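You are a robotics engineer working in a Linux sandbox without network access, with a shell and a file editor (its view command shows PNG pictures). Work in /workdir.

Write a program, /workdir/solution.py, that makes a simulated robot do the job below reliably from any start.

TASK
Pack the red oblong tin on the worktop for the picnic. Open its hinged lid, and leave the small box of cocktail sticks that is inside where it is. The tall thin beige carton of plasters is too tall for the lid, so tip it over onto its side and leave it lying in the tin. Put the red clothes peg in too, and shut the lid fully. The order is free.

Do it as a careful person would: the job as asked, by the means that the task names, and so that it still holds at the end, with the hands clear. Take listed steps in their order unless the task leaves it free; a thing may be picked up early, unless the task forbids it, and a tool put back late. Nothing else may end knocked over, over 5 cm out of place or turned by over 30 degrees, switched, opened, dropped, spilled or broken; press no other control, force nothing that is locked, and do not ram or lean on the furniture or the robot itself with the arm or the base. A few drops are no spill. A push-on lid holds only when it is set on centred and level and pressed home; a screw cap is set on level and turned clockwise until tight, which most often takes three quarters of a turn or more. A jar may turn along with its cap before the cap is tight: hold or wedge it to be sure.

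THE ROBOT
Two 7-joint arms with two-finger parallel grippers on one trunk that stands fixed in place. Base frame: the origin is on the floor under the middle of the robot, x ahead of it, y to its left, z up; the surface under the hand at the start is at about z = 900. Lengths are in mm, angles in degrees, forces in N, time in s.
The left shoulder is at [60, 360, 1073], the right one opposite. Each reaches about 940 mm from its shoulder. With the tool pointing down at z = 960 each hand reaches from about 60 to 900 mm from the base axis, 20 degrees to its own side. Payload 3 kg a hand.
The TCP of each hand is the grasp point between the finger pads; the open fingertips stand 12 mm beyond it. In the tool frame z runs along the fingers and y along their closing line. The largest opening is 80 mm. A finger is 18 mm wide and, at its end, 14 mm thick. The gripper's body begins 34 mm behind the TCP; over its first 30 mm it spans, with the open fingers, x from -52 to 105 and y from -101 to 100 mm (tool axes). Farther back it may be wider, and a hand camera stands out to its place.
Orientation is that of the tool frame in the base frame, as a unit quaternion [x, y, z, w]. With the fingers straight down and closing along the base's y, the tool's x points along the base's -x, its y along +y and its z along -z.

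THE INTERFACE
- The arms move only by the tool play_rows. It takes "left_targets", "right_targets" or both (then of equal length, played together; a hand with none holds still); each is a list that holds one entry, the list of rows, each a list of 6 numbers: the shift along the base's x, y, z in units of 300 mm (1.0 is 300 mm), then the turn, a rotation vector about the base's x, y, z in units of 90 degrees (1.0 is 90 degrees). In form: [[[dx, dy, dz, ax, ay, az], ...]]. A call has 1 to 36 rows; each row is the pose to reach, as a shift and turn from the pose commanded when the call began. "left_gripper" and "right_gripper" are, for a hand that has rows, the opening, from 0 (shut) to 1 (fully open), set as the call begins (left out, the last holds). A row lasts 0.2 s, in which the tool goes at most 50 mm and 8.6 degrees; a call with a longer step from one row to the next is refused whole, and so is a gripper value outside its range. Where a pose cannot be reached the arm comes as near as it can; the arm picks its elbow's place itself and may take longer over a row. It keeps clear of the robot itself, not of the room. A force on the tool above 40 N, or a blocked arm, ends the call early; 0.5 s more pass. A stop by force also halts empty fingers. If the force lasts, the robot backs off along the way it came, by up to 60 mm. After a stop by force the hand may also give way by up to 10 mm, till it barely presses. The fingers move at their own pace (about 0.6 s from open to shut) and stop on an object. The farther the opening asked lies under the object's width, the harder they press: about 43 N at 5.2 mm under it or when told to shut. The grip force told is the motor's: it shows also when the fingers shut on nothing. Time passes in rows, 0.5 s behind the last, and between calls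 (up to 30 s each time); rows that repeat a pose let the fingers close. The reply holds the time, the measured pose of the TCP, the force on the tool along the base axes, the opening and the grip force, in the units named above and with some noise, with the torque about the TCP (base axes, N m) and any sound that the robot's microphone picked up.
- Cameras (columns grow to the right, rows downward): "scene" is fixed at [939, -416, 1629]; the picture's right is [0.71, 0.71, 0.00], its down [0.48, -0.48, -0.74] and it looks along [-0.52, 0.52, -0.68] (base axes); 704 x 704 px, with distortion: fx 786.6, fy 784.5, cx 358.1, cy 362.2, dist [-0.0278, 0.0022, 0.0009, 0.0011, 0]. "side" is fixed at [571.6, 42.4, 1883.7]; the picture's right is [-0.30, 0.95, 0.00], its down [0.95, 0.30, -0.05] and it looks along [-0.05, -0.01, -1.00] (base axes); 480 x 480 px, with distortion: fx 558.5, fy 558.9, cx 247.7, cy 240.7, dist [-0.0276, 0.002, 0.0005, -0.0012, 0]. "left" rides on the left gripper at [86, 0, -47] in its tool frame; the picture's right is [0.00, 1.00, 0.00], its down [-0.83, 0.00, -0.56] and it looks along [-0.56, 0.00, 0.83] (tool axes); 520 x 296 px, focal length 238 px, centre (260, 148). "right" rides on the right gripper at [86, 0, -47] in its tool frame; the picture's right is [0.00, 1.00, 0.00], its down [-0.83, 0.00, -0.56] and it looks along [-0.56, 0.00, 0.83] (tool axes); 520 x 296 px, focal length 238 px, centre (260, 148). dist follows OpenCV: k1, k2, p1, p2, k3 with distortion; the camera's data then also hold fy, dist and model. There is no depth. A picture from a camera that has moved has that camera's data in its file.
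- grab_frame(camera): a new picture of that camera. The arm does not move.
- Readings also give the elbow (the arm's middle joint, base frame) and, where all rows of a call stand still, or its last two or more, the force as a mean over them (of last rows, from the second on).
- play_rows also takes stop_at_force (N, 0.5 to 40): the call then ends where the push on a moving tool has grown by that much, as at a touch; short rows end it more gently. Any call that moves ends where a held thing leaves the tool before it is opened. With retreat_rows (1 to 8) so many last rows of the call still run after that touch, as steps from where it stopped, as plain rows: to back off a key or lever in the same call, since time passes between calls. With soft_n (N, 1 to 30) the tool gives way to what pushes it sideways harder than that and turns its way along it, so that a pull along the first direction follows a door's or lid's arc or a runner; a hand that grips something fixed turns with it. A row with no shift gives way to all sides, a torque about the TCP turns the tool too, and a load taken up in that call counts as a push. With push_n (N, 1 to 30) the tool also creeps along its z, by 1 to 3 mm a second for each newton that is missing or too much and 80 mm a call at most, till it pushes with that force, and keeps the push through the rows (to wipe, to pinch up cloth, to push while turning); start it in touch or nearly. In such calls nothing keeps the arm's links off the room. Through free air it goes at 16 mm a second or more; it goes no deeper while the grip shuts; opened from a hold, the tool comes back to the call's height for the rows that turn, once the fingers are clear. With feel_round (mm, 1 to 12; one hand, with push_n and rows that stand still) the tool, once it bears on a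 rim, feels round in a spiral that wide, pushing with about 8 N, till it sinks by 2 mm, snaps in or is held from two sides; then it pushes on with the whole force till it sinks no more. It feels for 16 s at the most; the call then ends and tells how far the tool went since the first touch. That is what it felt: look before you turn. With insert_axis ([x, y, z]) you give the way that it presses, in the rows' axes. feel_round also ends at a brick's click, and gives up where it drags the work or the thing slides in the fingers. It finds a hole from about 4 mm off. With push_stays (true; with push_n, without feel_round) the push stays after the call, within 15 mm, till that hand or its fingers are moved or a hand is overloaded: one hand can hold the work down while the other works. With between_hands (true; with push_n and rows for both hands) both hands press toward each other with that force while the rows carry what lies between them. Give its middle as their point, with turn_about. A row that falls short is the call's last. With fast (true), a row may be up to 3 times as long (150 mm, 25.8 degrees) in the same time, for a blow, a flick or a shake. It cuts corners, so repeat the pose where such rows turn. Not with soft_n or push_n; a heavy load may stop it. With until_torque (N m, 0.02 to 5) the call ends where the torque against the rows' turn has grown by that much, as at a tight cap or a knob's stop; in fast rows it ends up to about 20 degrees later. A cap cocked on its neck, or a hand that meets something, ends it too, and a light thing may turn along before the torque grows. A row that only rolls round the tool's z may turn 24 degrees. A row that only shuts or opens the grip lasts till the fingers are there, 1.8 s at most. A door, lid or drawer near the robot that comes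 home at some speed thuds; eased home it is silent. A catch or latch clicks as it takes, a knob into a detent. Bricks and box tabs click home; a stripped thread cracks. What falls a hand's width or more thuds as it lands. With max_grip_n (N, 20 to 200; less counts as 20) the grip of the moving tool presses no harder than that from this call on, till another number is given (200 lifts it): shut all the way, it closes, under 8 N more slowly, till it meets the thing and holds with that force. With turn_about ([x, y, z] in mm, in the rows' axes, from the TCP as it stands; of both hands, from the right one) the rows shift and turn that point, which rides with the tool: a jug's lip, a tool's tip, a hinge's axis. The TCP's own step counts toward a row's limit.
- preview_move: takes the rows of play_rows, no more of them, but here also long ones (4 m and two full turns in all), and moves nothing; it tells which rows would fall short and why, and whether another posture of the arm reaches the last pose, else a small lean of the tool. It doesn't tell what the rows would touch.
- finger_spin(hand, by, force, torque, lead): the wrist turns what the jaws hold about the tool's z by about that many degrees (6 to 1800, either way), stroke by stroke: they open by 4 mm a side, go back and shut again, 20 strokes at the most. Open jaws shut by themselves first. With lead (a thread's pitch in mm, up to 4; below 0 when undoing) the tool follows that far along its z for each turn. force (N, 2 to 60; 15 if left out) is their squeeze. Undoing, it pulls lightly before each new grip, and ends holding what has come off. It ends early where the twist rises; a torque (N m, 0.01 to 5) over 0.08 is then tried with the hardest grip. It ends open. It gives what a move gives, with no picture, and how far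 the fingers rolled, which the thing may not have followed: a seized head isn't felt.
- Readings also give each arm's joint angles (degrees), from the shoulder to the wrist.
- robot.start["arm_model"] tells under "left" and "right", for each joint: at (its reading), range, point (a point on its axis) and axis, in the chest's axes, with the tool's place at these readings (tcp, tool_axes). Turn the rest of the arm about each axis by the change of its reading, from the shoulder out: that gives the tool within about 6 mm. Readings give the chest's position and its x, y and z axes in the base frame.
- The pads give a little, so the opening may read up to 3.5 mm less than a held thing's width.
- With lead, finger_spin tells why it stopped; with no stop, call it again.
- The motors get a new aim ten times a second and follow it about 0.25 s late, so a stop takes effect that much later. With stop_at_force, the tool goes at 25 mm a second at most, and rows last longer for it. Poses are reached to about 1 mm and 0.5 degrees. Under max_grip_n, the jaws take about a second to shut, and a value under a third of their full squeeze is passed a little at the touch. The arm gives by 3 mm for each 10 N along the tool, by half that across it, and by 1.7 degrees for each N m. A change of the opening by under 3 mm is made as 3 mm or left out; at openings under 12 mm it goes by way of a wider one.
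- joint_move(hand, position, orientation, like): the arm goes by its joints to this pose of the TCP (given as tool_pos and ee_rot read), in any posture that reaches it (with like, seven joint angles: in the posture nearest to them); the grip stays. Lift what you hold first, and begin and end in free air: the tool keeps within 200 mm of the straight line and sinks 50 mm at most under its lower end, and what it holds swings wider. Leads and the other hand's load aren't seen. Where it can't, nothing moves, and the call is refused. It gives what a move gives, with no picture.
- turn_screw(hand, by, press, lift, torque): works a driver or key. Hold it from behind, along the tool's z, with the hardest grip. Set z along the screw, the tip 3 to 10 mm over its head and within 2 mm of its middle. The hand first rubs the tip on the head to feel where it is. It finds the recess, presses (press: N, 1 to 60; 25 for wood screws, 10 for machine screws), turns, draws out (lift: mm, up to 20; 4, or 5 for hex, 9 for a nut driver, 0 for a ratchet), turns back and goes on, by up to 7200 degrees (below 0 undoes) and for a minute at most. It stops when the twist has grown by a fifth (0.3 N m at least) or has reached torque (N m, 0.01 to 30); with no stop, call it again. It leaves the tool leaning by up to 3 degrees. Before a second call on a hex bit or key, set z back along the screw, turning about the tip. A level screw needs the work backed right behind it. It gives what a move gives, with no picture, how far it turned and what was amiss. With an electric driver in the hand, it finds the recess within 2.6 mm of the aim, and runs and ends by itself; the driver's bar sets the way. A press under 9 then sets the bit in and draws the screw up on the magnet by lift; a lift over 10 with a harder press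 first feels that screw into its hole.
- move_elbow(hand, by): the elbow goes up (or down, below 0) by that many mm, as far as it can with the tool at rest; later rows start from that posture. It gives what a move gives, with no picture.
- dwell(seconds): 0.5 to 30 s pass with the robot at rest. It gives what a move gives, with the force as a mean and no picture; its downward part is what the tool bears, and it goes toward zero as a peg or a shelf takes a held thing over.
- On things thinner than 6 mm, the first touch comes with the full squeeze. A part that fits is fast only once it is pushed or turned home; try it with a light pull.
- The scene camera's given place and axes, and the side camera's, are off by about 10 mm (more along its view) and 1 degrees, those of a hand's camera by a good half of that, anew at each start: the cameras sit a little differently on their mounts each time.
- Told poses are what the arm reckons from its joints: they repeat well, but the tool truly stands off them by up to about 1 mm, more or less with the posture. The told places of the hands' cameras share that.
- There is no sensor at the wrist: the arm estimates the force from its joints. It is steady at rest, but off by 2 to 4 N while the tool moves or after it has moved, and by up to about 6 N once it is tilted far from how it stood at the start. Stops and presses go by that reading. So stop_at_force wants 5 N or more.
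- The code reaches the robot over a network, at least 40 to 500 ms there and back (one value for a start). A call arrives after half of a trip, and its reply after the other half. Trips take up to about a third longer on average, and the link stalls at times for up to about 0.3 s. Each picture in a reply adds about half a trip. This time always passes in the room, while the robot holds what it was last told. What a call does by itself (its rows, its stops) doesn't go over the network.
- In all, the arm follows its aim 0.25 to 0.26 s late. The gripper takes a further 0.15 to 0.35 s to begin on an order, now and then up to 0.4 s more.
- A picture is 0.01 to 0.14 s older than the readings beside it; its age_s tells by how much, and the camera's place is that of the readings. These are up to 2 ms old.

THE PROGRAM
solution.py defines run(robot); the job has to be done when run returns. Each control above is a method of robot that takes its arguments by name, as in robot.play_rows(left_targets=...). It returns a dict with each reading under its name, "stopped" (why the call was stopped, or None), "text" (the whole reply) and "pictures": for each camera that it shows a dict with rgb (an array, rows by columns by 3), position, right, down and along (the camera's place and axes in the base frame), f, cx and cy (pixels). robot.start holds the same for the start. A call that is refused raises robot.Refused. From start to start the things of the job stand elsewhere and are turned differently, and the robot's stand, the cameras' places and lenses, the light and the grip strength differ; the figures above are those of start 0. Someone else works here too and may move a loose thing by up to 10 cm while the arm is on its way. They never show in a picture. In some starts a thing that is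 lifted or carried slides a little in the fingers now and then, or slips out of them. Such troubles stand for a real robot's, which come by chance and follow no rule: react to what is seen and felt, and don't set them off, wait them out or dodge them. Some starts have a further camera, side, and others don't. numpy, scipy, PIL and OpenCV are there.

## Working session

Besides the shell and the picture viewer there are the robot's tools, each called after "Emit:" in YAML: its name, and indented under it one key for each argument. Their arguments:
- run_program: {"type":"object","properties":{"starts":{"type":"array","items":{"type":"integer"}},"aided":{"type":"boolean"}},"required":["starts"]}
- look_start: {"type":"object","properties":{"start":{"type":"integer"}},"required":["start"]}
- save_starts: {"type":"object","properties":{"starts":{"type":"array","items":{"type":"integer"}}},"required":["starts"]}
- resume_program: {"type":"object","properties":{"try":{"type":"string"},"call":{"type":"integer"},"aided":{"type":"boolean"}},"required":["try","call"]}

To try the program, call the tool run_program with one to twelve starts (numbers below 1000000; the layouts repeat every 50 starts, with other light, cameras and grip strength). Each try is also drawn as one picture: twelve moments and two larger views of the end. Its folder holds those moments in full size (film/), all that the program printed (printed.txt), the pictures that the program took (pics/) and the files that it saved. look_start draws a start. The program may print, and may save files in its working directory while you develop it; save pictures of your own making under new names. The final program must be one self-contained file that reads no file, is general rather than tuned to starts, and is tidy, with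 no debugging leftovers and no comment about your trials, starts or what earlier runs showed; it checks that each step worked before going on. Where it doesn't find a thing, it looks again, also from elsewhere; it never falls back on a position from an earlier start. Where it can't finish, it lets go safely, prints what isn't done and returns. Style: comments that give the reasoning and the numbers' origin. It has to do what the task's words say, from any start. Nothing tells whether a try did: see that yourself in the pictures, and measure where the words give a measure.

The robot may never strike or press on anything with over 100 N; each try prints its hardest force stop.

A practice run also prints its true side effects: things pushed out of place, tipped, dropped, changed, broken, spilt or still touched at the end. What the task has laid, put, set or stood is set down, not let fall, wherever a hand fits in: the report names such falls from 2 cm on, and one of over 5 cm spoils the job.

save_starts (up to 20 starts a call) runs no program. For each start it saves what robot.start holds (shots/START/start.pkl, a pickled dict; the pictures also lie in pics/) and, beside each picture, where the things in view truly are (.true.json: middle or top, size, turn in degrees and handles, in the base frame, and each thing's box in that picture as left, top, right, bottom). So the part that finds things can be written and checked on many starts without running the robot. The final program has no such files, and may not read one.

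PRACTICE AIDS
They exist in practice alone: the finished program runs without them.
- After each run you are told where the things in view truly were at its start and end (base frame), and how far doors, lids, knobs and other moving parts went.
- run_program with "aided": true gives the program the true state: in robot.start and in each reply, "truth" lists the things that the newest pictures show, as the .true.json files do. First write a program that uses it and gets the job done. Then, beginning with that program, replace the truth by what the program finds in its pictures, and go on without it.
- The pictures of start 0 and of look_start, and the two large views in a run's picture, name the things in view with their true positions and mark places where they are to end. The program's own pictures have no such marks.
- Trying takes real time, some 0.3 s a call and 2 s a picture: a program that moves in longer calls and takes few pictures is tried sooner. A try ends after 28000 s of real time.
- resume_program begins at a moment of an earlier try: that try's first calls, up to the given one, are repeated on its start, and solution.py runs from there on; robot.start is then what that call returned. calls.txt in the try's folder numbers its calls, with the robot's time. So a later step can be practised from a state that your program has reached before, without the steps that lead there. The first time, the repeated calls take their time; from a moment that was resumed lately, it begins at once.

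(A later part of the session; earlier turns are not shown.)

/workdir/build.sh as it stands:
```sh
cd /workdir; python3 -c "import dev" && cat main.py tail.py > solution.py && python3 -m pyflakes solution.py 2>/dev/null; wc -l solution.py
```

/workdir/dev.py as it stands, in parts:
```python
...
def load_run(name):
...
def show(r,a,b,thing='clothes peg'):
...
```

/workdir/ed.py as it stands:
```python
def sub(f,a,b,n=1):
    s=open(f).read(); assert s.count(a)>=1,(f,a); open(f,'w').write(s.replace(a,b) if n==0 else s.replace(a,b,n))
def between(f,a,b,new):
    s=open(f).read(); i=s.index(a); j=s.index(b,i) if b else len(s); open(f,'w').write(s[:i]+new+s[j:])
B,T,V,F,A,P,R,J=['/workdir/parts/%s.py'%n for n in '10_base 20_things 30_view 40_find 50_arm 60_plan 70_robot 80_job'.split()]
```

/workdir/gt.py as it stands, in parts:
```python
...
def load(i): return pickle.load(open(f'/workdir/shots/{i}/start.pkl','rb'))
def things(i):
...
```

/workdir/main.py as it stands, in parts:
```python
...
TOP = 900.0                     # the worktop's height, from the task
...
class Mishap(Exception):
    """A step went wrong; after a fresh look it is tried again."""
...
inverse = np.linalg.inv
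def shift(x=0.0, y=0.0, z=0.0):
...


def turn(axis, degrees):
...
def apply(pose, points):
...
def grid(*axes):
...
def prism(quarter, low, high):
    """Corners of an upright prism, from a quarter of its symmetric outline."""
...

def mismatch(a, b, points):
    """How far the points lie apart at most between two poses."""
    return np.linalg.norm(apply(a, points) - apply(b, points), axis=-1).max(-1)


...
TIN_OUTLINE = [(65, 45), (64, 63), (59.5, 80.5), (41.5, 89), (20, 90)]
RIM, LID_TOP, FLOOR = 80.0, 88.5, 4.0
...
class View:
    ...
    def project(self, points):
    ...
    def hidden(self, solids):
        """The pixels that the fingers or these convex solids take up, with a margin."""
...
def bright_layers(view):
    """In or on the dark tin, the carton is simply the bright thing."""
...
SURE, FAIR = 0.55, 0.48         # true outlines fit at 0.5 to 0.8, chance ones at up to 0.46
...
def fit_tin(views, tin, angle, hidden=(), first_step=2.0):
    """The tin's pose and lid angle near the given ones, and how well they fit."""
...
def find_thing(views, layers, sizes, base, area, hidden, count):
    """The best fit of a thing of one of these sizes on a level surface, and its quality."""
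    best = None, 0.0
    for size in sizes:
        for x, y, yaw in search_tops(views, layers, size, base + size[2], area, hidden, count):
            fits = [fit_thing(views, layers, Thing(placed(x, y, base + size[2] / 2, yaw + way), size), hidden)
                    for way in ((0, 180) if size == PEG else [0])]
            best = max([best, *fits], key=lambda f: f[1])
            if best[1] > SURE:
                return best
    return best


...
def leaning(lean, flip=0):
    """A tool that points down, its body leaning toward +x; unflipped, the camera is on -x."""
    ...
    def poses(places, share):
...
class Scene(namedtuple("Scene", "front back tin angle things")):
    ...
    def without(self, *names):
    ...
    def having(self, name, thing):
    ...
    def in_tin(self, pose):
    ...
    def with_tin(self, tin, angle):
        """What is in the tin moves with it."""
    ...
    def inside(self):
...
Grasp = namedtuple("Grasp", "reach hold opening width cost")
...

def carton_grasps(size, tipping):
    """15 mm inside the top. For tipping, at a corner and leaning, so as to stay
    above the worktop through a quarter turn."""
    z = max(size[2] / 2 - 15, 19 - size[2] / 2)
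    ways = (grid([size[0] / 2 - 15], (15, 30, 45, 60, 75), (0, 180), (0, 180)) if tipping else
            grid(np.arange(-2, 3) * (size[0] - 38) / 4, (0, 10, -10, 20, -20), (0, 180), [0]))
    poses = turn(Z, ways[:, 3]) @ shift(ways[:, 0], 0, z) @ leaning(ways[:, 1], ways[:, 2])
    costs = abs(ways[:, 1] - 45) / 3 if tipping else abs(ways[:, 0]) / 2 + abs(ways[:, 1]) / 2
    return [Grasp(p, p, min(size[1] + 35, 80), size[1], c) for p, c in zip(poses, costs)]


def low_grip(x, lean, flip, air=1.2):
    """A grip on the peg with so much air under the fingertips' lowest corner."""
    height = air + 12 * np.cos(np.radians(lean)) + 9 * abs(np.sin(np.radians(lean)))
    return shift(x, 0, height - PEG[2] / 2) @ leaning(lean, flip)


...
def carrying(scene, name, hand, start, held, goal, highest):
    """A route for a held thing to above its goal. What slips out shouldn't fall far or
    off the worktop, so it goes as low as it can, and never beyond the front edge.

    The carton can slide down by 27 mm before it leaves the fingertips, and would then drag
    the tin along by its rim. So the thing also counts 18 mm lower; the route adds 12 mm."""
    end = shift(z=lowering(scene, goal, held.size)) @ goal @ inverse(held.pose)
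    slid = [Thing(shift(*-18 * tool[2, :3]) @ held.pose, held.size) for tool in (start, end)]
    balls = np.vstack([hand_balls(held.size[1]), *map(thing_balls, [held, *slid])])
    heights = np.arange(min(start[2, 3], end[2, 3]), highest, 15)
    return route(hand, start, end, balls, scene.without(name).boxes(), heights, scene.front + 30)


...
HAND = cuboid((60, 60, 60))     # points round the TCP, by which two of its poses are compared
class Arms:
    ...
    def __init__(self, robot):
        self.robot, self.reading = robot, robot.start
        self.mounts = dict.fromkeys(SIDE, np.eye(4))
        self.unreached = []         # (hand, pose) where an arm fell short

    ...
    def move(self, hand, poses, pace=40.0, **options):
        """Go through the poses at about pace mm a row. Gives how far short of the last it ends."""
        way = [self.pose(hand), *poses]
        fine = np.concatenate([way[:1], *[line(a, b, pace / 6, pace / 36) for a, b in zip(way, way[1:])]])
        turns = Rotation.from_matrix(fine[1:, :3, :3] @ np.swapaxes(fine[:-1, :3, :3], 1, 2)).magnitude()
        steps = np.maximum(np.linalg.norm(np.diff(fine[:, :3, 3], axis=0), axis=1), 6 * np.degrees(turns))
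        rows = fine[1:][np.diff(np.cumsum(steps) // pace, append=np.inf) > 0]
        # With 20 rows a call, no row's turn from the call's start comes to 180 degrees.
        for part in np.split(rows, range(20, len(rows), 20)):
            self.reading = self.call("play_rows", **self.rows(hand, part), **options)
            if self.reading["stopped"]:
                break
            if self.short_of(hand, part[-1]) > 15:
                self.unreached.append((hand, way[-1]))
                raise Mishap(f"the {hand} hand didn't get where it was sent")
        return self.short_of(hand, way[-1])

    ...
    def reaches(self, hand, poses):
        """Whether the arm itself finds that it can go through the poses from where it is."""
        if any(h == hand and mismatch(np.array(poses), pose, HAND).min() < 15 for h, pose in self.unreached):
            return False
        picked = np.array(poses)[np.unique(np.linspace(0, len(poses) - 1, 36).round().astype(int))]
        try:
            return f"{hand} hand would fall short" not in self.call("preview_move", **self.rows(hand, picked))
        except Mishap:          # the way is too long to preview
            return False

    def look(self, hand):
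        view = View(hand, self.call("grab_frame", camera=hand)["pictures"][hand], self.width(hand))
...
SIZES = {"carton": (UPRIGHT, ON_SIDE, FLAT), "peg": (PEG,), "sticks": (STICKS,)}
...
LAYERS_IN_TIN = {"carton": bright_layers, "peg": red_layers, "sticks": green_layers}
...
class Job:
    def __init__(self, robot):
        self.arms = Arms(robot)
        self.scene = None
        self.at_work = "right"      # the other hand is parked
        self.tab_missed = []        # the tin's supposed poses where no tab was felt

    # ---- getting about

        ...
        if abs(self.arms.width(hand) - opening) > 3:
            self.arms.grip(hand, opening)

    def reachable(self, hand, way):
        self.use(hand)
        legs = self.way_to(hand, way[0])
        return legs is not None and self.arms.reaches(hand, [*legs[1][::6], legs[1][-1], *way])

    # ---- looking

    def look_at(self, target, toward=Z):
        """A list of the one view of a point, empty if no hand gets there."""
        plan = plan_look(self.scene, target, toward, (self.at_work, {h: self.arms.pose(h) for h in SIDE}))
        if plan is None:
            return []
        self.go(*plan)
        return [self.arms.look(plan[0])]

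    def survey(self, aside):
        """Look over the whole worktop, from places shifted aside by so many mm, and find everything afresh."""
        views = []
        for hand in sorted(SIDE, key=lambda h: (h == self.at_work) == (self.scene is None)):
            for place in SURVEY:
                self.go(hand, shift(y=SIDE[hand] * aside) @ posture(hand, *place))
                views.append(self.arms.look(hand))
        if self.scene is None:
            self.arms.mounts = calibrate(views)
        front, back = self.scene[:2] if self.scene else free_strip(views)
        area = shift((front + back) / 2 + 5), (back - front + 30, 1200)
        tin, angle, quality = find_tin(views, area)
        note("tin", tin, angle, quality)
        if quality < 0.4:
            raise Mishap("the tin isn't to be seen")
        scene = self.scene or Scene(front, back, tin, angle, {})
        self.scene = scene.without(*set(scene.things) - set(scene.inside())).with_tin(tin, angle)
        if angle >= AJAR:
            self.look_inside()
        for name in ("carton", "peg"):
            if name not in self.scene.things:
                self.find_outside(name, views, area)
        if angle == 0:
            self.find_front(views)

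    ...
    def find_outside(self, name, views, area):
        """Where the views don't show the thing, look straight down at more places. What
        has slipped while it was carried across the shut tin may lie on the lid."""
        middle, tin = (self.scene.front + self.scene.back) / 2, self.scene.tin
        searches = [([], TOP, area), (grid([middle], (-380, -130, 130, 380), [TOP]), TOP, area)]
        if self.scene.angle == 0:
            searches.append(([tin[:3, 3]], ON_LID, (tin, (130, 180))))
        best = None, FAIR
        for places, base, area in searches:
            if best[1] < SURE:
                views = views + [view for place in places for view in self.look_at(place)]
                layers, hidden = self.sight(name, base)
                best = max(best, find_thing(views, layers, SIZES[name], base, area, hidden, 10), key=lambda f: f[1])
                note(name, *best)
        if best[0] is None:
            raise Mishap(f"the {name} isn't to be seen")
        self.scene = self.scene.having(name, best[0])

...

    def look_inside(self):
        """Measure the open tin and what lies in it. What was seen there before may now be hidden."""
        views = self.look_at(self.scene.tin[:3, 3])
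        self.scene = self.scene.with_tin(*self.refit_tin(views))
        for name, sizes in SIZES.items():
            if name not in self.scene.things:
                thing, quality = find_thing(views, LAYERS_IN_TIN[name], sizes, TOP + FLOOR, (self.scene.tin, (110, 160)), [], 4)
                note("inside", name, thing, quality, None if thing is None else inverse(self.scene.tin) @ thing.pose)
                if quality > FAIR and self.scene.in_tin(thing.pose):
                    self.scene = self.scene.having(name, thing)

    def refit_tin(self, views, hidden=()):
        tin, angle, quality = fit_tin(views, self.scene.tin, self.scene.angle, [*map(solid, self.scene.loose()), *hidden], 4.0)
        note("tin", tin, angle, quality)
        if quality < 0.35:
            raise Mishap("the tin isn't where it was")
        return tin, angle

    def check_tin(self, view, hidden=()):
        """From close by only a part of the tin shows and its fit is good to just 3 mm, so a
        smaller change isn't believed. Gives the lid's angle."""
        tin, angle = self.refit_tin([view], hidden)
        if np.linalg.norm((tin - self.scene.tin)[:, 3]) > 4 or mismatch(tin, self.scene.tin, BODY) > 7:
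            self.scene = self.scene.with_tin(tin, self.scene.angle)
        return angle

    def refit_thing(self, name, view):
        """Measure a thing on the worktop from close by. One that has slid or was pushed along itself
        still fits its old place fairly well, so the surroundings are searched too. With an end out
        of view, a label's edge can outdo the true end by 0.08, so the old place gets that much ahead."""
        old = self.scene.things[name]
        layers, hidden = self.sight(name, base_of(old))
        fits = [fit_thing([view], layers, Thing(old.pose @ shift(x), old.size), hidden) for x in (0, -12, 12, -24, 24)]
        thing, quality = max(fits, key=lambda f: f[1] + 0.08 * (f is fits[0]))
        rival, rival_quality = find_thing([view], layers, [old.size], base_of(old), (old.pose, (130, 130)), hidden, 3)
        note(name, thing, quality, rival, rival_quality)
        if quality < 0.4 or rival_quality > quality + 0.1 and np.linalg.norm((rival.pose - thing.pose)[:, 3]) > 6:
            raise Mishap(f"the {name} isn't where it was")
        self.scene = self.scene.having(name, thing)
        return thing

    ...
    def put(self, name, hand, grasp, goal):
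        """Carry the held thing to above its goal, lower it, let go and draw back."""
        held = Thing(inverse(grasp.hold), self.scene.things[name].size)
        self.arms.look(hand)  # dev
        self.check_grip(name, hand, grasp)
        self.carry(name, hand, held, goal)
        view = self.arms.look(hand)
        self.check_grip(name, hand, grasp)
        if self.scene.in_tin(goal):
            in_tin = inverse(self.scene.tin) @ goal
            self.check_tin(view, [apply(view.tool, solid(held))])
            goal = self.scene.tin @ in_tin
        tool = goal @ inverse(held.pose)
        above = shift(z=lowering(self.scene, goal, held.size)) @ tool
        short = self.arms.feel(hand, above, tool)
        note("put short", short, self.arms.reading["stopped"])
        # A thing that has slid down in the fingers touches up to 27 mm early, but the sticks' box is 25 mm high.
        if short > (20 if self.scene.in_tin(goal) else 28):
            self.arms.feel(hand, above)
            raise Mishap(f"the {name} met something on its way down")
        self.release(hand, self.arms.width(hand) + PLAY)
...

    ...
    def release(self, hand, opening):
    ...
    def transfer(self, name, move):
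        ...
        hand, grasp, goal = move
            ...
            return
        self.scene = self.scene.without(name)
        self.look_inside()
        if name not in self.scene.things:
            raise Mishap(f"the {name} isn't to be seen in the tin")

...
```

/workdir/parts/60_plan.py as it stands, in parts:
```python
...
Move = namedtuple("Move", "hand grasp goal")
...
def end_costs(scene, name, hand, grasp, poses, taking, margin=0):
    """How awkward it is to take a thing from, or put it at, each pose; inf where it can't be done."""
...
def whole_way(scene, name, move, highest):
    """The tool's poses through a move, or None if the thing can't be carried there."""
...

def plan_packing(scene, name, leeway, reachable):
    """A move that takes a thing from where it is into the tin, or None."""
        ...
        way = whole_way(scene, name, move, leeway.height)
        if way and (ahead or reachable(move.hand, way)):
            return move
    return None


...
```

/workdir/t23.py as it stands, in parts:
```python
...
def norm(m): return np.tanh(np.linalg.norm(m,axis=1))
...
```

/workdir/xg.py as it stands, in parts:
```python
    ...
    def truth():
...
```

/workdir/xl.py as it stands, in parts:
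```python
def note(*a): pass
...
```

```bash
cd /workdir; cat > t26.py <<'E'
from dev import *
import sys
out=[]
R=sorted(glob.glob('runs/01[789]_start*')+glob.glob('runs/02[1-9]_start*'))[int(sys.argv[1])::2]
def bright2(view): return np.log(view.rgb[..., :1] + view.rgb[..., 1:2] + 20) / 0.5
for r in R:
    V,C=load_run(r[5:])
    for i,v in enumerate(V):
        if v.where[-3]!='look_inside' or 'carton' in v.scene.inside(): continue
        tin,ang,_=fit_tin([v],v.scene.tin,v.scene.angle,[],4.0)
        tr=v.truth.get('fabric plasters box'); inside=bool(tr) and (abs(apply(inverse(tin),np.array([tr['centre']]))[0])<(65,90,80)).all()
        rim=np.zeros(v.rgb.shape[:2],np.uint8); cv2.fillConvexPoly(rim,cv2.convexHull(v.project(apply(tin,prism(TIN_OUTLINE,RIM,RIM)*(0.97,0.98,1))).round().astype(np.int32)),1)
        masked=lambda view: np.where(rim[...,None]>0,bright_layers(view),np.nan)
        res={}
        res['masked']=find_thing([v], masked, SIZES['carton'], TOP + FLOOR, (tin, (110, 160)), [], 4)[1]
        res['small']=find_thing([v], bright_layers, SIZES['carton'], TOP + FLOOR, (tin, (60, 160)), [], 4)[1]
        for nm,L in (('top',bright_layers),('topm',masked)):
            res[nm]=max(find_thing([v], L, [(*s[:2],0.1)], TOP + FLOOR+s[2], (tin, (110, 160)), [], 4)[1] for s in SIZES['carton'])
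        out.append((inside,res,r[5:],i))
pickle.dump(out,open(f'my/in{sys.argv[1]}.pkl','wb'))
E
export OMP_NUM_THREADS=1; python3 t26.py 0 & python3 t26.py 1; wait; python3 - <<'E'
import pickle, numpy as np
o=pickle.load(open('/workdir/my/in0.pkl','rb'))+pickle.load(open('/workdir/my/in1.pkl','rb'))
for k in o[0][1]:
    print(k,np.round(sorted(x[1][k] for x in o if x[0])[:6],2),np.round(sorted(x[1][k] for x in o if not x[0])[-6:],2))
E
```

```text
masked [0.49 0.51 0.55 0.58 0.6  0.64] [0.34 0.35 0.35 0.38 0.38 0.4 ]
small [0.49 0.51 0.55 0.58 0.6  0.64] [0.35 0.35 0.35 0.36 0.37 0.38]
top [0.62 0.64 0.7  0.73 0.76 0.76] [0.4  0.43 0.44 0.45 0.47 0.51]
topm [0.62 0.64 0.65 0.73 0.76 0.76] [0.41 0.42 0.43 0.44 0.44 0.46]
```

```bash
cd /workdir; cp -r parts my/parts_022; python3 - <<'E'
from ed import *
sub(J,'''        self.tab_missed = []        # the tin's supposed poses where no tab was felt
''','''        self.tab_missed = []        # the tin's supposed poses where no tab was felt
        self.refusals = 0           # how often a fit wasn't believed
''')
sub(J,'''    # ---- looking

''','''    # ---- looking

    def insist(self, quality, least, doubt):
        """A dull or blurred camera lowers all fits, so each refusal lowers the bar a little."""
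        if quality < least - 0.04 * min(self.refusals, 4):
            self.refusals += 1
            raise Mishap(doubt)

''')
sub(J,'''        if quality < 0.4:
            raise Mishap("the tin isn't to be seen")
''','''        self.insist(quality, 0.4, "the tin isn't to be seen")
''')
sub(J,"best = None, FAIR","best = None, 0.0")
sub(J,'''        if best[0] is None:
            raise Mishap(f"the {name} isn't to be seen")
''','''        self.insist(best[1], FAIR, f"the {name} isn't to be seen")
''')
between(J,"    def look_inside(self):","    def refit_tin",'''    def look_inside(self, laid=None):
        """Measure the open tin and what lies in it. What was seen there before may now be hidden.

        In there, true outlines fit at 0.49 and more, chance ones at up to 0.39. Less will do for
        the sticks, which the task says are there, and near the pose in which a thing was just laid."""
        views = self.look_at(self.scene.tin[:3, 3])
        self.scene = self.scene.with_tin(*self.refit_tin(views))
        floor = self.scene.tin, (110, 160)
        for name in [name for name in SIZES if name not in self.scene.things]:
            thing, quality = find_thing(views, LAYERS_IN_TIN[name], SIZES[name], TOP + FLOOR, floor, [], 4)
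            note("inside", name, thing, quality, None if thing is None else inverse(self.scene.tin) @ thing.pose)
            if quality > 0.25 and self.scene.in_tin(thing.pose) and (
                    quality > 0.44 or name == "sticks" or laid is not None and apart(thing.pose, laid) < 15):
                self.scene = self.scene.having(name, thing)

''')
sub(J,'''        if quality < 0.35:
            raise Mishap("the tin isn't where it was")
''','''        self.insist(quality, 0.3, "the tin isn't where it was")
''')
sub(J,"if np.linalg.norm((tin - self.scene.tin)[:, 3]) > 4 or","if apart(tin, self.scene.tin) > 4 or")
sub(J,'''        if quality < 0.4 or rival_quality > quality + 0.1 and np.linalg.norm((rival.pose - thing.pose)[:, 3]) > 6:
            raise Mishap(f"the {name} isn't where it was")
''','''        elsewhere = rival is not None and apart(rival.pose, thing.pose) > 6
        self.insist(quality, max(0.4, elsewhere * rival_quality - 0.1), f"the {name} isn't where it was")
''')
sub(J,'''        self.scene = self.scene.without(name)
        self.look_inside()
''','''        self.scene = self.scene.without(name)
        self.look_inside(goal)
''')
sub(J,'''        except Mishap:
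            self.release(hand, grasp.opening)
''','''        except Mishap:
            self.arms.failures.append((hand, tool))
            self.release(hand, grasp.opening)
''')
sub(B,'''def mismatch(a, b, points):''','''def apart(a, b):
    """The level distance between two poses."""
    return np.linalg.norm((a - b)[..., :2, 3], axis=-1)


def mismatch(a, b, points):''')
sub(R,"self.unreached = []         # (hand, pose) where an arm fell short","self.failures = []          # (hand, pose) where an arm fell short or a grip failed")
sub(R,"self.unreached.append((hand, way[-1]))","self.failures.append((hand, way[-1]))")
sub(R,'''        """Whether the arm itself finds that it can go through the poses from where it is."""
        if any(h == hand and mismatch(np.array(poses), pose, HAND).min() < 15 for h, pose in self.unreached):
''','''        """Whether the arm finds that it can go through the poses from where it is, and none has failed twice."""
        if sum(h == hand and mismatch(np.array(poses), pose, HAND).min() < 15 for h, pose in self.failures) > 1:
''')
E
grep -n "unreached\|np.linalg.norm((" parts/*.py t12.py; sh build.sh; grep -n -B6 -A3 "met something on their way to the peg" runs/022_start164/log.txt | cut -c1-200
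```

```text
parts/10_base.py:76:    return np.linalg.norm((a - b)[..., :2, 3], axis=-1)
parts/60_plan.py:220:    length = sum(k * np.linalg.norm((spots - p[:3, 3])[:, :2], axis=1)
t12.py:6:        s.scene=sc; s.out=''; s.rng=rng; s.what=what; s.when=when; s.unreached=[]
1494 solution.py
17-  148 v14 push short 0.83 None
18-  152 v15 tin (630.1 36.8 900.0|36.1 p-0.0) 104.60 0.60
19-  152 v15 inside sticks (592.6 88.3 916.5|36.7 p-0.0)h25 0.80 (0.2 63.7 16.5|0.6 p-0.0)
20-  159 v15 move peg right (625.9 56.0 928.2|36.1 p33.0) 0 (610.5 44.8 952.1|36.1 p7.0)
21-  167 v16 peg (698.8 -219.0 905.5|55.7 p-0.0)h11 0.75 (698.8 -219.1 905.5|55.7 p-0.0)h11 0.75
22-  167 v16 call 70 STOP {}
23:  177 v16 MISHAP the fingers met something on their way to the peg
24-  212 v24 tin (629.7 35.8 900.0|35.7 p-0.0) 102.65 0.57
25-  237 v25 tin (630.2 36.8 900.0|36.0 p-0.0) 103.25 0.56
26-  237 v25 inside carton (565.9 89.0 916.5|42.2 p-0.0)h25 0.22 (-21.3 80.1 16.5|6.2 p-0.0)
```

```bash
cd /workdir; python3 - <<'E'
from dev import *
show('022_start164',66,74)
V,C=load_run('022_start164')
print([(i,v.truth['clothes peg']['centre'],v.truth['clothes peg']['yaw']) for i,v in enumerate(V) if 15<i<28 and 'clothes peg' in v.truth])
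print(C[69][2]['text'][:900])
E
grep -n "MISHAP" -B3 runs/022_start17[12]/log.txt | cut -c1-200
```

```text
022_start164
  66 r 20 0.45 t 163.9 [625.5, -306.3, 1102.7] F [-1.0, -1.1, 0.4] w 36.3  
  67 r 5 0.45 t 165.8 [665.6, -268.7, 1075.8] F [-1.3, -0.3, -1.0] w 36.3  
  68 r 3 0.45 t 167.1 [665.1, -269.0, 977.1] F [-0.2, 0.0, -1.2] w 36.3  
  69 look v16 [([695.0, -216.0, 905.0], 55.0, 0)]
  70 r 14 stop t 171.1 [680.4, -247.1, 925.4] F [-0.7, -1.7, -0.2] w 36.3 row 14 (right hand): the force on the tool change 
  71 r 8 max_ 0.45 t 173.4 [680.4, -247.2, 925.4] F [-0.7, -1.7, -0.2] w 36.3  
  72 r 14 stop t 176.9 [662.4, -272.0, 988.2] F [-0.1, 0.2, -1.3] w 36.3  
  73 r 3 t 178.3 [662.8, -272.4, 1075.1] F [-1.7, 0.0, -1.1] w 36.3  
  74 r 10 1.0 t 181.1 [589.6, -159.8, 1199.9] F [-1.8, -0.5, 0.1] w 79.8  
[(16, [695.0, -216.0, 905.0], 55.0), (17, [693.0, -292.0, 905.0], 73.0), (18, [693.0, -292.0, 905.0], 73.0), (19, [693.0, -292.0, 905.0], 73.0), (20, [693.0, -292.0, 905.0], 73.0), (21, [693.0, -292.0, 905.0], 73.0), (22, [693.0, -292.0, 905.0], 73.0), (23, [693.0, -292.0, 905.0], 73.0), (24, [693.0, -292.0, 905.0], 73.0), (25, [693.0, -292.0, 905.0], 73.0), (26, [693.0, -292.0, 905.0], 73.0), (27, [693.0, -292.0, 906.0], 72.0)]
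time_s: 171.1
left_tool_pos: [419.9, 499.3, 1249.9]
left_ee_rot: [0.382, 0.924, 0.0, 0.001]
left_contact_force: [-1.7, -0.7, 0.0]
left_wrist_torque: [0.0, -0.22, -0.03]
left_width: 80.0
left_grip_force: 0.0
left_joint angles: [-1.3, -31.7, -14.5, 122.2, -7.5, 88.6, -58.5]
left_elbow: [-38.0, 377.9, 1383.9]
right_tool_pos: [680.4, -247.1, 925.4]
right_ee_rot: [0.863, 0.453, 0.199, -0.103]
right_contact_force: [-0.7, -1.7, -0.2]
right_wrist_torque: [0.07, -0.31, 0.11]
right_width: 36.3
right_grip_force: 0.1
right_joint angles: [-12.5, 20.8, 22.1, 121.1, 28.3, 24.3, 107.2]
right_elbow: [245.9, -369.0, 1341.0]
right joints allow a turn about the tool's z of: [20.0, -360.0]
chest position: [-0.0, -0.0, 1073.2]
chest axes: [[1.0, 0.0, 0.0], [0.0, 1.0, 0.0], [0.0, 0.0, 1.0]]
stopped in row 14 (right hand): the force on the tool changed by as much as was asked; the commanded pose now lies on the
runs/022_start171/log.txt-12-  113 v12 move peg right (625.0 -120.0 905.5|135.0 p-0.0) 8.00 (629.2 -124.2 915.6|135.0 p-20.0)
runs/022_start171/log.txt-13-  117 v13 peg (554.5 -459.7 905.5|-146.1 p-0.0)h11 0.75 (554.4 -459.6 905.5|-145.7 p-0.0)h11 0.75
runs/022_start171/log.txt-14-  126 v14 width 0.00 12
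runs/022_start171/log.txt:15:  133 v14 MISHAP the peg isn't in the fingers as it should be
--
runs/022_start172/log.txt-11-  102 v12 carton (618.2 -160.2 935.0|179.5 p-0.0)h70 0.65 (618.2 -160.2 935.0|-0.5 p-0.0)h70 0.65
runs/022_start172/log.txt-12-  102 v12 move peg right (692.0 -320.0 905.5|90.0 p-0.0) 30.00 (692.0 -326.0 913.2|90.0 p-0.0)
runs/022_start172/log.txt-13-  116 v13 peg (751.9 -412.4 905.5|109.7 p-0.0)h11 0.32 (746.4 -396.5 905.5|104.6 p-0.0)h11 0.71
runs/022_start172/log.txt:14:  116 v13 MISHAP the peg isn't where it was
--
runs/022_start172/log.txt-48-  375 v42 width 24.10 25
runs/022_start172/log.txt-49-  382 v43 width 10.00 25
runs/022_start172/log.txt-50-  382 v43 call 159 STOP {}
runs/022_start172/log.txt:51:  385 v43 MISHAP the carton isn't in the fingers as it should be
```

```bash
cd /workdir; sed -n 42,70p runs/022_start172/log.txt | cut -c1-200; python3 - <<'E'
from dev import *
show('022_start172',150,162,'fabric plasters box')
E
```

```text
  346 v38 put short 1.26 None
  358 v39 tin (651.1 -23.2 900.0|-122.4 p-0.0) 104.30 0.60
  358 v39 inside peg (659.3 -34.5 909.5|-116.8 p-0.0)h11 0.67 (5.1 13.0 9.5|5.6 p-0.0)
  358 v39 move carton right (620.7 -3.9 939.0|57.6 p-0.0) 0.00 (620.7 -3.9 959.0|-122.4 p0.0)
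  364 v40 carton (617.5 -160.2 935.0|-0.8 p-0.0)h70 0.65 (617.5 -160.2 935.0|-0.8 p-0.0)h70 0.65
  373 v41 width 24.40 25
  375 v42 width 24.10 25
  382 v43 width 10.00 25
  382 v43 call 159 STOP {}
  385 v43 MISHAP the carton isn't in the fingers as it should be
  421 v51 tin (650.6 -22.9 900.0|-122.1 p-0.0) 102.80 0.54
  454 v52 tin (651.1 -22.9 900.0|-122.4 p-0.0) 103.10 0.69
  454 v52 inside carton (621.6 -3.9 939.0|57.4 p-0.0)h70 0.64 (-0.2 -35.0 39.0|179.8 p-0.0)
  454 v52 lid left 20.00 0.00
  456 v53 tin (651.6 -23.4 900.0|-121.8 p-0.0) 104.30 0.46
  468 v53 call 189  {'heard': 'click'}
  473 v53 shut short 0.89 None
  473 v53 call 190 STOP {}
  474 v53 gape 0.95 [-0.30 -0.10 -2.60] STOP
  481 v53 cpu 147.95
022_start172
  150 r 4 stop t 369.4 [617.2, -159.5, 955.3] F [-0.4, -0.5, 0.6] w 59.9  
  151 r 8 max_ 0.0 t 372.7 [617.3, -159.5, 954.9] F [-0.7, -0.3, 0.6] w 24.4  
  152 look v41 [([617.0, -160.0, 935.0], -91.0, 90)]
  153 r 5 stop t 374.7 [617.3, -160.2, 975.1] F [0.1, 0.1, 0.0] w 24.1  
  154 look v42 [([616.0, -161.0, 935.0], -91.0, 90)]
  155 r 5 t 376.9 [616.7, -160.3, 1080.2] F [0.3, -0.2, -1.6] w 24.1  
  156 r 15 t 380.6 [621.3, -4.2, 1079.5] F [0.3, -1.9, -0.7] w 23.7  
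  157 r 1 t 381.7 [621.5, -4.2, 1060.3] F [0.0, -0.7, 1.2] w 10.0  
  158 look v43 [([621.0, -5.0, 939.0], 97.0, 90)]
  159 r 8 max_ 0.0 t 382.5 [621.4, -4.1, 1060.5] F [-0.2, -0.5, 1.3] w 0.0 row 1 (right hand): the held thing left the tool; 
  160 r 8 max_ 0.0 t 384.8 [621.4, -4.1, 1060.5] F [0.1, -0.4, 1.2] w 0.0  
  161 r 1 t 385.7 [621.3, -4.4, 1075.3] F [0.0, -0.1, -0.5] w 0.0  
  162 r 17 1.0 t 389.9 [589.8, -89.5, 1199.5] F [0.8, -0.4, -2.0] w 79.9  
```

```bash
cd /workdir; diff <(cat parts/*.py) <(head -n $(cat parts/*.py | wc -l) solution.py) | head; diff -r my/parts_022 parts | grep -c '^[<>]'; ls runs/021_start153 runs/022_start172; cat runs/021_start153/printed.txt; grep -n "move\|MISHAP" runs/021_start153/log.txt | cut -c1-190; python3 t18.py 022
```

```text
60
runs/021_start153:
calls.txt
film
film.png
log.pkl
log.txt
pics
printed.txt
solution.py

runs/022_start172:
calls.txt
film
film.png
log.pkl
log.txt
pics
printed.txt
solution.py
Looking again: the right hand met something or lost what it held.
5:   79 v7 move carton left (706.0 0.0 935.0|-45.0 p-90.0) 10.00 (677.7 28.3 955.0|-45.0 p-75.0)
12:  133 v12 move peg right (721.0 -360.0 905.5|45.0 p-0.0) 60.00 (721.0 -360.0 913.2|-45.0 p0.0)
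28:  231 v20 move peg right (683.0 -144.8 943.5|-113.5 p20.0) 0 (692.5 -122.9 962.4|-113.5 p-6.0)
33:  290 v23 MISHAP the right hand met something or lost what it held
39:  371 v32 move carton right (677.6 -164.6 939.0|66.3 p-0.0) 23.00 (692.1 -131.7 959.0|-113.7 p-10.0)
022_start172 4 carries
   #4 fabric  t9.8 d300 at [ 621.   -5. 1039.] edge 109 moved [-0.  0.] = 1 z939
44
```

```bash
cd /workdir; cat t12.py sim_all.sh t5.py plan_all.sh
```

```text
# offline: the job's logic with perfect handling, and one random disturbance or slip
from t5 import *
M.note=lambda *a:None
class Sim(Job):
    def __init__(s,sc,rng,what,when):
        s.scene=sc; s.out=''; s.rng=rng; s.what=what; s.when=when; s.unreached=[]
    def reachable(s,h,w): return True
    def disturb(s,name):
        sc=s.scene; old=sc.things[name]; size=FLAT if s.what=='flat' else old.size
        for _ in range(500):
            a=s.rng.uniform(0,6.283); r=s.rng.uniform(50,100) if s.what!='flat' else s.rng.uniform(0,60)
            p=placed(old.pose[0,3]+r*np.cos(a),old.pose[1,3]+r*np.sin(a),TOP+size[2]/2,s.rng.uniform(0,360))
            pts=solid(Thing(p,size))
            if pts[:,0].min()>sc.front+10 and pts[:,0].max()<sc.back-25 and not sc.in_tin(p) and room_round(p[None],size,sc.without(name).boxes()[1:])[0]>15: break
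        s.scene=sc.having(name,Thing(p,size)); s.out+=' *%s(%.0f %.0f %.0f g%.0f b%.0f)'%(s.what[0],*p[:2,3],heading(p),room_round(p[None],size,sc.tin_boxes())[0],sc.back-p[0,3])
    def transfer(s,n,m):
        if n==('peg' if s.what=='peg' else 'carton') and s.when is not None and (s.when==0 or s.scene.angle>90):
            s.when=None; return s.disturb(n)
        s.out+=' '+desc(s.scene,n,m); s.scene=after(s.scene,n,m)
    def lift_lid(s):
        plan_lid(s.scene,leading,STEEP,s.reachable); s.scene=s.scene._replace(angle=STEEP)
    def shut_lid(s):
        plan_lid(s.scene,shutting,0.,s.reachable); s.scene=s.scene._replace(angle=0.); s.out+=' shut'
    def push_lid(s):
        plan_lid(s.scene,pushing,OPEN,s.reachable); s.scene=opened(s.scene); s.out+=' |'
if __name__=='__main__':
  for k in map(int,sys.argv[2:]):
    i=k%40; S=Sim(scene_of(i),np.random.default_rng(k),sys.argv[1],(k//40+k)%2); t0=time.time()
    try:
        for _ in range(14):
            if S.step(): break
        else: S.out+=' LOOPS'
    except GiveUp as e: S.out+=' FAILS '+str(e)[:32]
    print(k,S.out.removesuffix(' shut'),'%.0fs'%(time.time()-t0),flush=True)
export OMP_NUM_THREADS=1; python3 -c "import dev"; (python3 t12.py $1 $(seq $2 2 $3) > my/s0.txt 2>&1 & sleep 2; python3 t12.py $1 $(seq $(($2+1)) 2 $3) > my/s1.txt 2>&1; wait); sort -n my/s0.txt my/s1.txt > my/s_$1.txt
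from dev import *
def scene_of(i):
    tin,c,p=true_scene(i)
    d=pickle.load(open('my/d.pkl','rb'))[i]
    return Scene(510+d,800+d,tin,0.,{'carton':c,'peg':p})
ok=lambda h,w:True
def lev(sc,n,m):
    for k,(_,hi,_,dp) in [(0,LEEWAYS[0]),(1,LEEWAYS[2]),(2,LEEWAYS[-2]),(3,LEEWAYS[-1])]:
        s2=sc._replace(back=sc.back+dp)
        if sc.in_tin(m.goal): s2=when_packing(s2,n)
        if end_costs(s2,n,m.hand,m.grasp,m.goal[None],False)[0]<np.inf and end_costs(s2,n,m.hand,m.grasp,sc.things[n].pose[None],True)[0]<np.inf and whole_way(s2,n,m,hi): return k
def desc(sc,n,m):
    k=lev(sc,n,m); k='' if k==0 else '!%s'%k
    if sc.in_tin(m.goal):
        y=(inverse(sc.tin)@m.goal)[1,3]
        return ('C%s%.0f'%(m.hand[0],m.grasp.cost) if n=='carton' else 'P%s%.0f'%(m.hand[0],m.goal[2,3]-909.5))+'@%.0f'%y+k
    return '%s%s%.0f'%(n[0],m.hand[0],m.grasp.cost)+k+('e%.0f'%(m.goal[0,3]-sc.front) if m.goal[0,3]-sc.front<100 else '')
def after(sc,n,m):
    t=settled(Thing(m.goal,sc.things[n].size))
    if sc.in_tin(t.pose): t.pose[2,3]=TOP+FLOOR+t.size[2]/2
    return sc.having(n,t)
def stage(sc):
    out=''
    for _ in range(5):
        for n in('carton','peg'):
            m=plan_move(sc,n,ok)
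            if m is None: out+=' %s-none'%n
            elif not sc.in_tin(m.goal):
                out+=' '+desc(sc,n,m); sc=after(sc,n,m); break
        else: break
    return sc,out
def pack(s2):
    out=''
    for _ in range(7):
        W=[n for n in ('peg','carton') if n not in s2.inside()]
        if not W: return out
        if len(W)==2 and carton_first(s2): W=W[::-1]
        for n in W:
            m=plan_move(s2,n,ok)
            if m: out+=' '+desc(s2,n,m); s2=after(s2,n,m); break
        else: break
    return out+' FAILS'
def opened(sc,sd=1): return sc._replace(angle=OPEN).having('sticks',Thing(sc.tin@shift(0,63*sd,16.5),STICKS))
if __name__=='__main__':
  for i in map(int,sys.argv[1:]):
    sc=scene_of(i); t0=time.time(); out='%d (%.0f %.0f %.0f)'%(i,*sc.tin[:2,3],heading(sc.tin))
    sc,o=stage(sc); out+=o
    for mn,a,e in ((leading,0,68),(pushing,68,104),(shutting,105,0)):
        try: out+=' %.1s%d/%d'%plan_lid(sc._replace(angle=a),mn,e,ok)
        except GiveUp: out+=' LIDFAILS'
    for sd in (1,-1)[:1+(i%4==2)]: out+=' |'+pack(opened(sc,sd))
    print(out,'%.0fs'%(time.time()-t0),flush=True)
export OMP_NUM_THREADS=1; python3 -c "import dev"; (timeout 1500 python3 t5.py $(seq 0 2 39) > my/p0.txt 2>&1 & sleep 2; timeout 1500 python3 t5.py $(seq 1 2 39) > my/p1.txt 2>&1; wait); sort -n my/p0.txt my/p1.txt > my/p.txt
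```

```bash
cd /workdir; cat t17.py; for r in 017 018 019 021 022; do python3 t17.py $r; done 2>&1 | cut -c1-200
```

```text
# slides of held things
from dev import *
for r in sorted(glob.glob('runs/0[01]*')):
    r=r[5:]
    if not any(r.startswith(a) for a in sys.argv[1:]) or not os.path.exists(f'runs/{r}/log.pkl'): continue
    try: V,C=load_run(r)
    except Exception as e: print(r,'ERR',e); continue
    ref=None
    for i,v in enumerate(V):
        w=v.where[-1] if v.where[-1]!='look' else v.where[-2]
        wh=[x for x in v.where if x in('take','put')]
        if not wh or 'look_inside' in v.where or not (5<v.opening<30 or 66<v.opening<73): ref=None; continue
        best=None
        for n in('clothes peg','fabric plasters box'):
            if n in v.truth:
                p=apply(inverse(v.tool),np.array([v.truth[n]['centre']]))[0]
                if best is None or np.linalg.norm(p)<np.linalg.norm(best[1]): best=n,p,v.truth[n]
        if best is None: continue
        if wh[-1]=='take': ref=best; continue
        if ref and ref[0]==best[0]:
            d=best[1]-ref[1]
            if np.linalg.norm(d)>3.5: print(r,'v%d'%i,best[0][:7],'ref',ref[1],'slide tool',d,'world',v.tool[:3,:3]@d,'w',v.opening,'tilt',ref[2].get('tilt'),best[2].get('tilt'))
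017_start22 v46 fabric  ref [24.4  -1.46 33.55] slide tool [-27.37   3.17  15.78] world [ -8.93 -29.35   8.21] w 69.0 tilt 90 148
017_start37 v26 clothes ref [10.87 -4.37  7.12] slide tool [ 4.35 -0.01 -0.53] world [-3.93 -1.66 -1.  ] w 11.5 tilt 1 1
017_start38 v11 fabric  ref [-14.04   0.12  43.21] slide tool [ 6.69 -0.34 13.97] world [ -2.33  -4.76 -14.56] w 24.2 tilt 0 81
018_start64 v18 clothes ref [22.95 -4.44 22.28] slide tool [-11.19   0.85  18.13] world [ -0.58  -2.43 -21.17] w 6.1 tilt 0 0
018_start67 v78 fabric  ref [ 2.17  0.59 19.29] slide tool [-0.32 -0.04 20.36] world [  0.36   0.27 -20.36] w 24.1 tilt 90 90
018_start67 v79 fabric  ref [ 2.17  0.59 19.29] slide tool [-0.86 -0.11 20.66] world [  0.02   0.85 -20.67] w 24.1 tilt 90 90
018_start67 v80 fabric  ref [ 2.17  0.59 19.29] slide tool [-0.89 -0.02 20.54] world [ -0.08   0.89 -20.54] w 24.1 tilt 90 90
018_start67 v81 fabric  ref [ 2.17  0.59 19.29] slide tool [-0.74 -0.36 24.81] world [  1.     0.29 -24.8 ] w 23.8 tilt 90 90
018_start70 v20 clothes ref [22.24 -4.92 22.25] slide tool [7.5  0.09 5.53] world [ 6.38 -2.2  -6.43] w 8.3 tilt 0 38
018_start78 v10 fabric  ref [25.27 -0.09 37.65] slide tool [13.44  0.19  1.12] world [ -4.94   2.93 -12.2 ] w 24.3 tilt 0 0
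018_start78 v11 fabric  ref [25.27 -0.09 37.65] slide tool [13.32 -0.7   1.14] world [-10.93  -5.24   5.68] w 24.3 tilt 0 90
019_start52 v62 fabric  ref [25.88  0.57 36.58] slide tool [-5.67 -0.94 17.72] world [ -3.96   0.6  -18.2 ] w 24.4 tilt 180 103
019_start67 v10 fabric  ref [-13.56   0.84  42.37] slide tool [-21.33  -0.29   7.1 ] world [-10.15   0.59 -20.05] w 24.1 tilt 0 0
019_start86 v11 fabric  ref [-14.23  -0.72  42.19] slide tool [-27.19   0.71   2.29] world [ -7.57 -16.08 -20.72] w 24.3 tilt 0 0
019_start86 v12 fabric  ref [-14.23  -0.72  42.19] slide tool [-26.6    0.39   2.31] world [-14.1  -14.66  17.3 ] w 24.2 tilt 0 90
```

```bash
cd /workdir; cp my/p.txt my/p_before.txt; python3 - <<'E'
from ed import *
between(P,"def carton_grasps","def low_grip",'''def carton_grasps(size, tipping):
    """For tipping, 15 mm inside a corner and leaning, so as to stay above the worktop through a
    quarter turn. Else 22 mm inside the top, which leaves the palm 5 mm above the tin's rim; less
    where the palm leans. On a flat carton, the fingertips stay 7 mm above the worktop."""
    x, lean, flip, side = (grid([size[0] / 2 - 15], (15, 30, 45, 60, 75), (0, 180), (0, 180)) if tipping else
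                           grid(np.arange(-2, 3) * (size[0] - 38) / 4, (0, 10, -10, 20, -20), (0, 180), [0])).T
    depth = 15 if tipping else 22 - 0.4 * abs(lean)
    poses = turn(Z, side) @ shift(x, 0, np.maximum(size[2] - depth, 19) - size[2] / 2) @ leaning(lean, flip)
    costs = abs(lean - 45) / 3 if tipping else abs(x) / 2 + abs(lean) / 2
    return [Grasp(p, p, min(size[1] + 35, 80), size[1], c) for p, c in zip(poses, costs)]


''')
sub(P,'''    The carton can slide down by 27 mm before it leaves the fingertips, and would then drag
    the tin along by its rim. So the thing also counts 18 mm lower; the route adds 12 mm."""''','''    The carton can slide down by some 30 mm before it leaves the fingertips, and would then drag
    the tin along by its rim. So the thing also counts 18 mm lower; the route adds 12 mm."""''')
sub(J,'''        # A thing that has slid down in the fingers touches up to 27 mm early, but the sticks' box is 25 mm high.
        if short > (20 if self.scene.in_tin(goal) else 28):''','''        # A thing that has slid down in the fingers touches up to 30 mm early, but the sticks' box is 25 mm high.
        if short > (23 if self.scene.in_tin(goal) else 30):''')
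sub('/workdir/t12.py',"s.unreached=[]","s.arms=type('A',(),{'wound':lambda *a:False})(); s.at_work='left'")
E
sh build.sh; sh plan_all.sh; paste -d'\n' my/p_before.txt my/p.txt | sed 's/ [0-9]*s$//' | uniq -u | cut -c1-170; grep -c FAIL my/p.txt; wc -l my/p.txt
```

```text
1495 solution.py
0 (595 -84 52) cr10 pr16 l-10/180 r0/0 r0/0 | Pl19@18 Cl0@-36
0 (595 -84 52) cl0 pl26 l-10/180 r0/0 r0/0 | Pl19@18 Cl0@-36
6 (707 175 -84) cl5e75 cr0 pr3 l-10/0 l-10/0 l-10/0 | Pl19@18 Cl23@-36 | Pl19@-18 Cl23@12
6 (707 175 -84) cl5e75 cr0 pr12 l-10/0 l-10/0 l-10/0 | Pl19@18 Cl23@-36 | Pl19@-18 Cl23@12
7 (656 -20 77) cl10 pr30 pl26 r-10/0 r-10/0 r-10/0 | Pl19@18 Cl0@-36
7 (656 -20 77) cl10 pr30 pl26 r-10/0 r-10/0 r-10/0 | Pl19@18 Cl5@-36
10 (682 -53 15) cr10 pl12e75 r-10/0 r-10/0 l-10/0 | Cl0@24 Pr34@-27 | Cl0@36 Pr34@-27
10 (682 -53 15) cr10 pl12e75 r-10/0 r-10/0 l-10/0 | Pr34@27!1 Cr23@0 | Cr14@36 Pr34@-27
14 (627 34 36) cl5 l0/0 l-10/0 l-10/180 | Pr19@18 Cl5@-36 | Pr19@-18 Cl0@36
14 (627 34 36) cl0 l0/0 l-10/0 l-10/180 | Pr19@18 Cl5@-36 | Pr19@-18 Cl5@36
18 (659 58 172) cl5 pl3 l0/0 l10/0 l20/0 | Pl19@18 Cl0@-36 | Pl19@-18 Cl0@36
18 (659 58 172) cl0 pl3 l0/0 l10/0 l20/0 | Pl19@18 Cl0@-36 | Pl19@-18 Cl0@36
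19 (670 -54 -101) cl10 r0/180 r10/180 l-10/0 | Pr19@18 Cr0@-36
19 (670 -54 -101) cl10 cr14 pr3 r0/180 r10/180 l-10/0 | Pr19@18 Cr0@-36
20 (663 69 -18) cl0 l-10/0 l0/0 l0/0 | Pr19@0 Cl5@-36
20 (663 69 -18) cl5 l-10/0 l0/0 l0/0 | Pr19@0 Cl23@-36
22 (653 -20 -122) cr10 pr30!3 pr26 l-10/0 l-10/0 l10/0 | Pr19@18 Cr0@-36 | Pr19@-18 Cr0@36
22 (653 -20 -122) cl5 pr65!3 l-10/0 l-10/0 l10/0 | Pr19@18!2 Cr0@-36 | Pr19@-18!2 Cr0@36
28 (605 62 145) cl10 pr8 l-10/180 l0/180 r20/0 | Pr19@18 Cl0@-36
28 (605 62 145) cl10 pr8 l-10/180 l0/180 r20/0 | Pr19@18 Cl5@-36
30 (668 -67 -11) cl0 pl65e75 r-10/0 r-10/0 l-10/0 | pr8 Pr19@-45 Cl14@-12 | pr8 Pr20@-18 Cl14@36
30 (668 -67 -11) cl0 pl65e75 r-10/0 r-10/0 l-10/0 | pr8 Pr19@-45 Cl14@-12 | pr8 Pr20@-18 Cl14@24
32 (629 -94 -161) cr5 pr11 r-10/180 r10/180 r10/0 | Pr19@18 Cl9@-36
32 (629 -94 -161) cl0 pr11 r-10/180 r10/180 r10/0 | Pr19@18 Cl0@-36
33 (603 -65 47) cl10 l-10/180 l-10/180 l0/180 | Pr19@18 Cl0@-36
33 (603 -65 47) cl10 l-10/180 l-10/180 l0/180 | Pr19@18 Cl5@-36
36 (661 74 -2) cl5 pr3 l0/0 l-10/0 l0/0 | Pl20@18 Cl9@-36
36 (661 74 -2) cl0 pr3 l0/0 l-10/0 l0/0 | Pl20@18 Cl14@-36
38 (689 12 19) cl0 pr21 l-10/0 l-10/0 l-10/0 | Pr19@27 Cl5@0 | Pr19@-9 Cl0@36
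38 (689 12 19) cl0 pr21 l-10/0 l-10/0 l-10/0 | Pr19@27 Cl5@0 | Pr19@-9 Cl5@36
0
40 my/p.txt
```

```bash
cd /workdir; cp my/parts_022/60_plan.py parts/60_plan.py; python3 - <<'E'
from ed import *
sub(P,'''    The carton can slide down by 27 mm before''','''    The carton can slide down by some 30 mm before''')
sub(P,'''def plan_packing(scene''','''def deepened(scene, move, highest):
    """The move with the carton up to 7 mm deeper in the fingers, where the palm has room for
    that. If it then slides by 20 mm, it is still held by more than the pads' very tips."""
    hand, grasp, goal = move
    for grip in shift(z=(-7, -4)) @ grasp.hold:
        deep = Move(hand, grasp._replace(reach=grip, hold=grip), goal)
        cost = sum(end_costs(scene, "carton", hand, deep.grasp, pose[None], taking)[0]
                   for pose, taking in ((scene.things["carton"].pose, True), (goal, False)))
        if cost < np.inf and whole_way(scene, "carton", deep, highest):
            return deep
    return move


def plan_packing(scene''')
sub(P,'''        if way and (ahead or reachable(move.hand, way)):
            return move
''','''        if way and (ahead or reachable(move.hand, way)):
            return deepened(scene, move, leeway.height) if name == "carton" else move
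''')
sub(P,'''    length = sum(k * np.linalg.norm((spots - p[:3, 3])[:, :2], axis=1)
                 for k, p in ((1, scene.things[name].pose), (1.3, scene.tin)))
''','''    length = apart(shift(*spots.T), scene.things[name].pose) + 1.3 * apart(shift(*spots.T), scene.tin)
''')
sub('/workdir/t5.py',"'C%s%.0f'%(m.hand[0],m.grasp.cost)","'C%s%.0fd%.0f'%(m.hand[0],m.grasp.cost,35-m.grasp.hold[2,3])")
E
sh build.sh; sh plan_all.sh; echo changed:; paste -d'\n' my/p_before.txt my/p.txt | sed 's/ [0-9]*s$//; s/d[12][0-9]@/@/g' | uniq -u | cut -c1-170; grep -o 'd[12][0-9]@' my/p.txt | sort | uniq -c; grep -c FAIL my/p.txt
```

```text
1506 solution.py
changed:
      8 d15@
     19 d19@
     23 d22@
0
```

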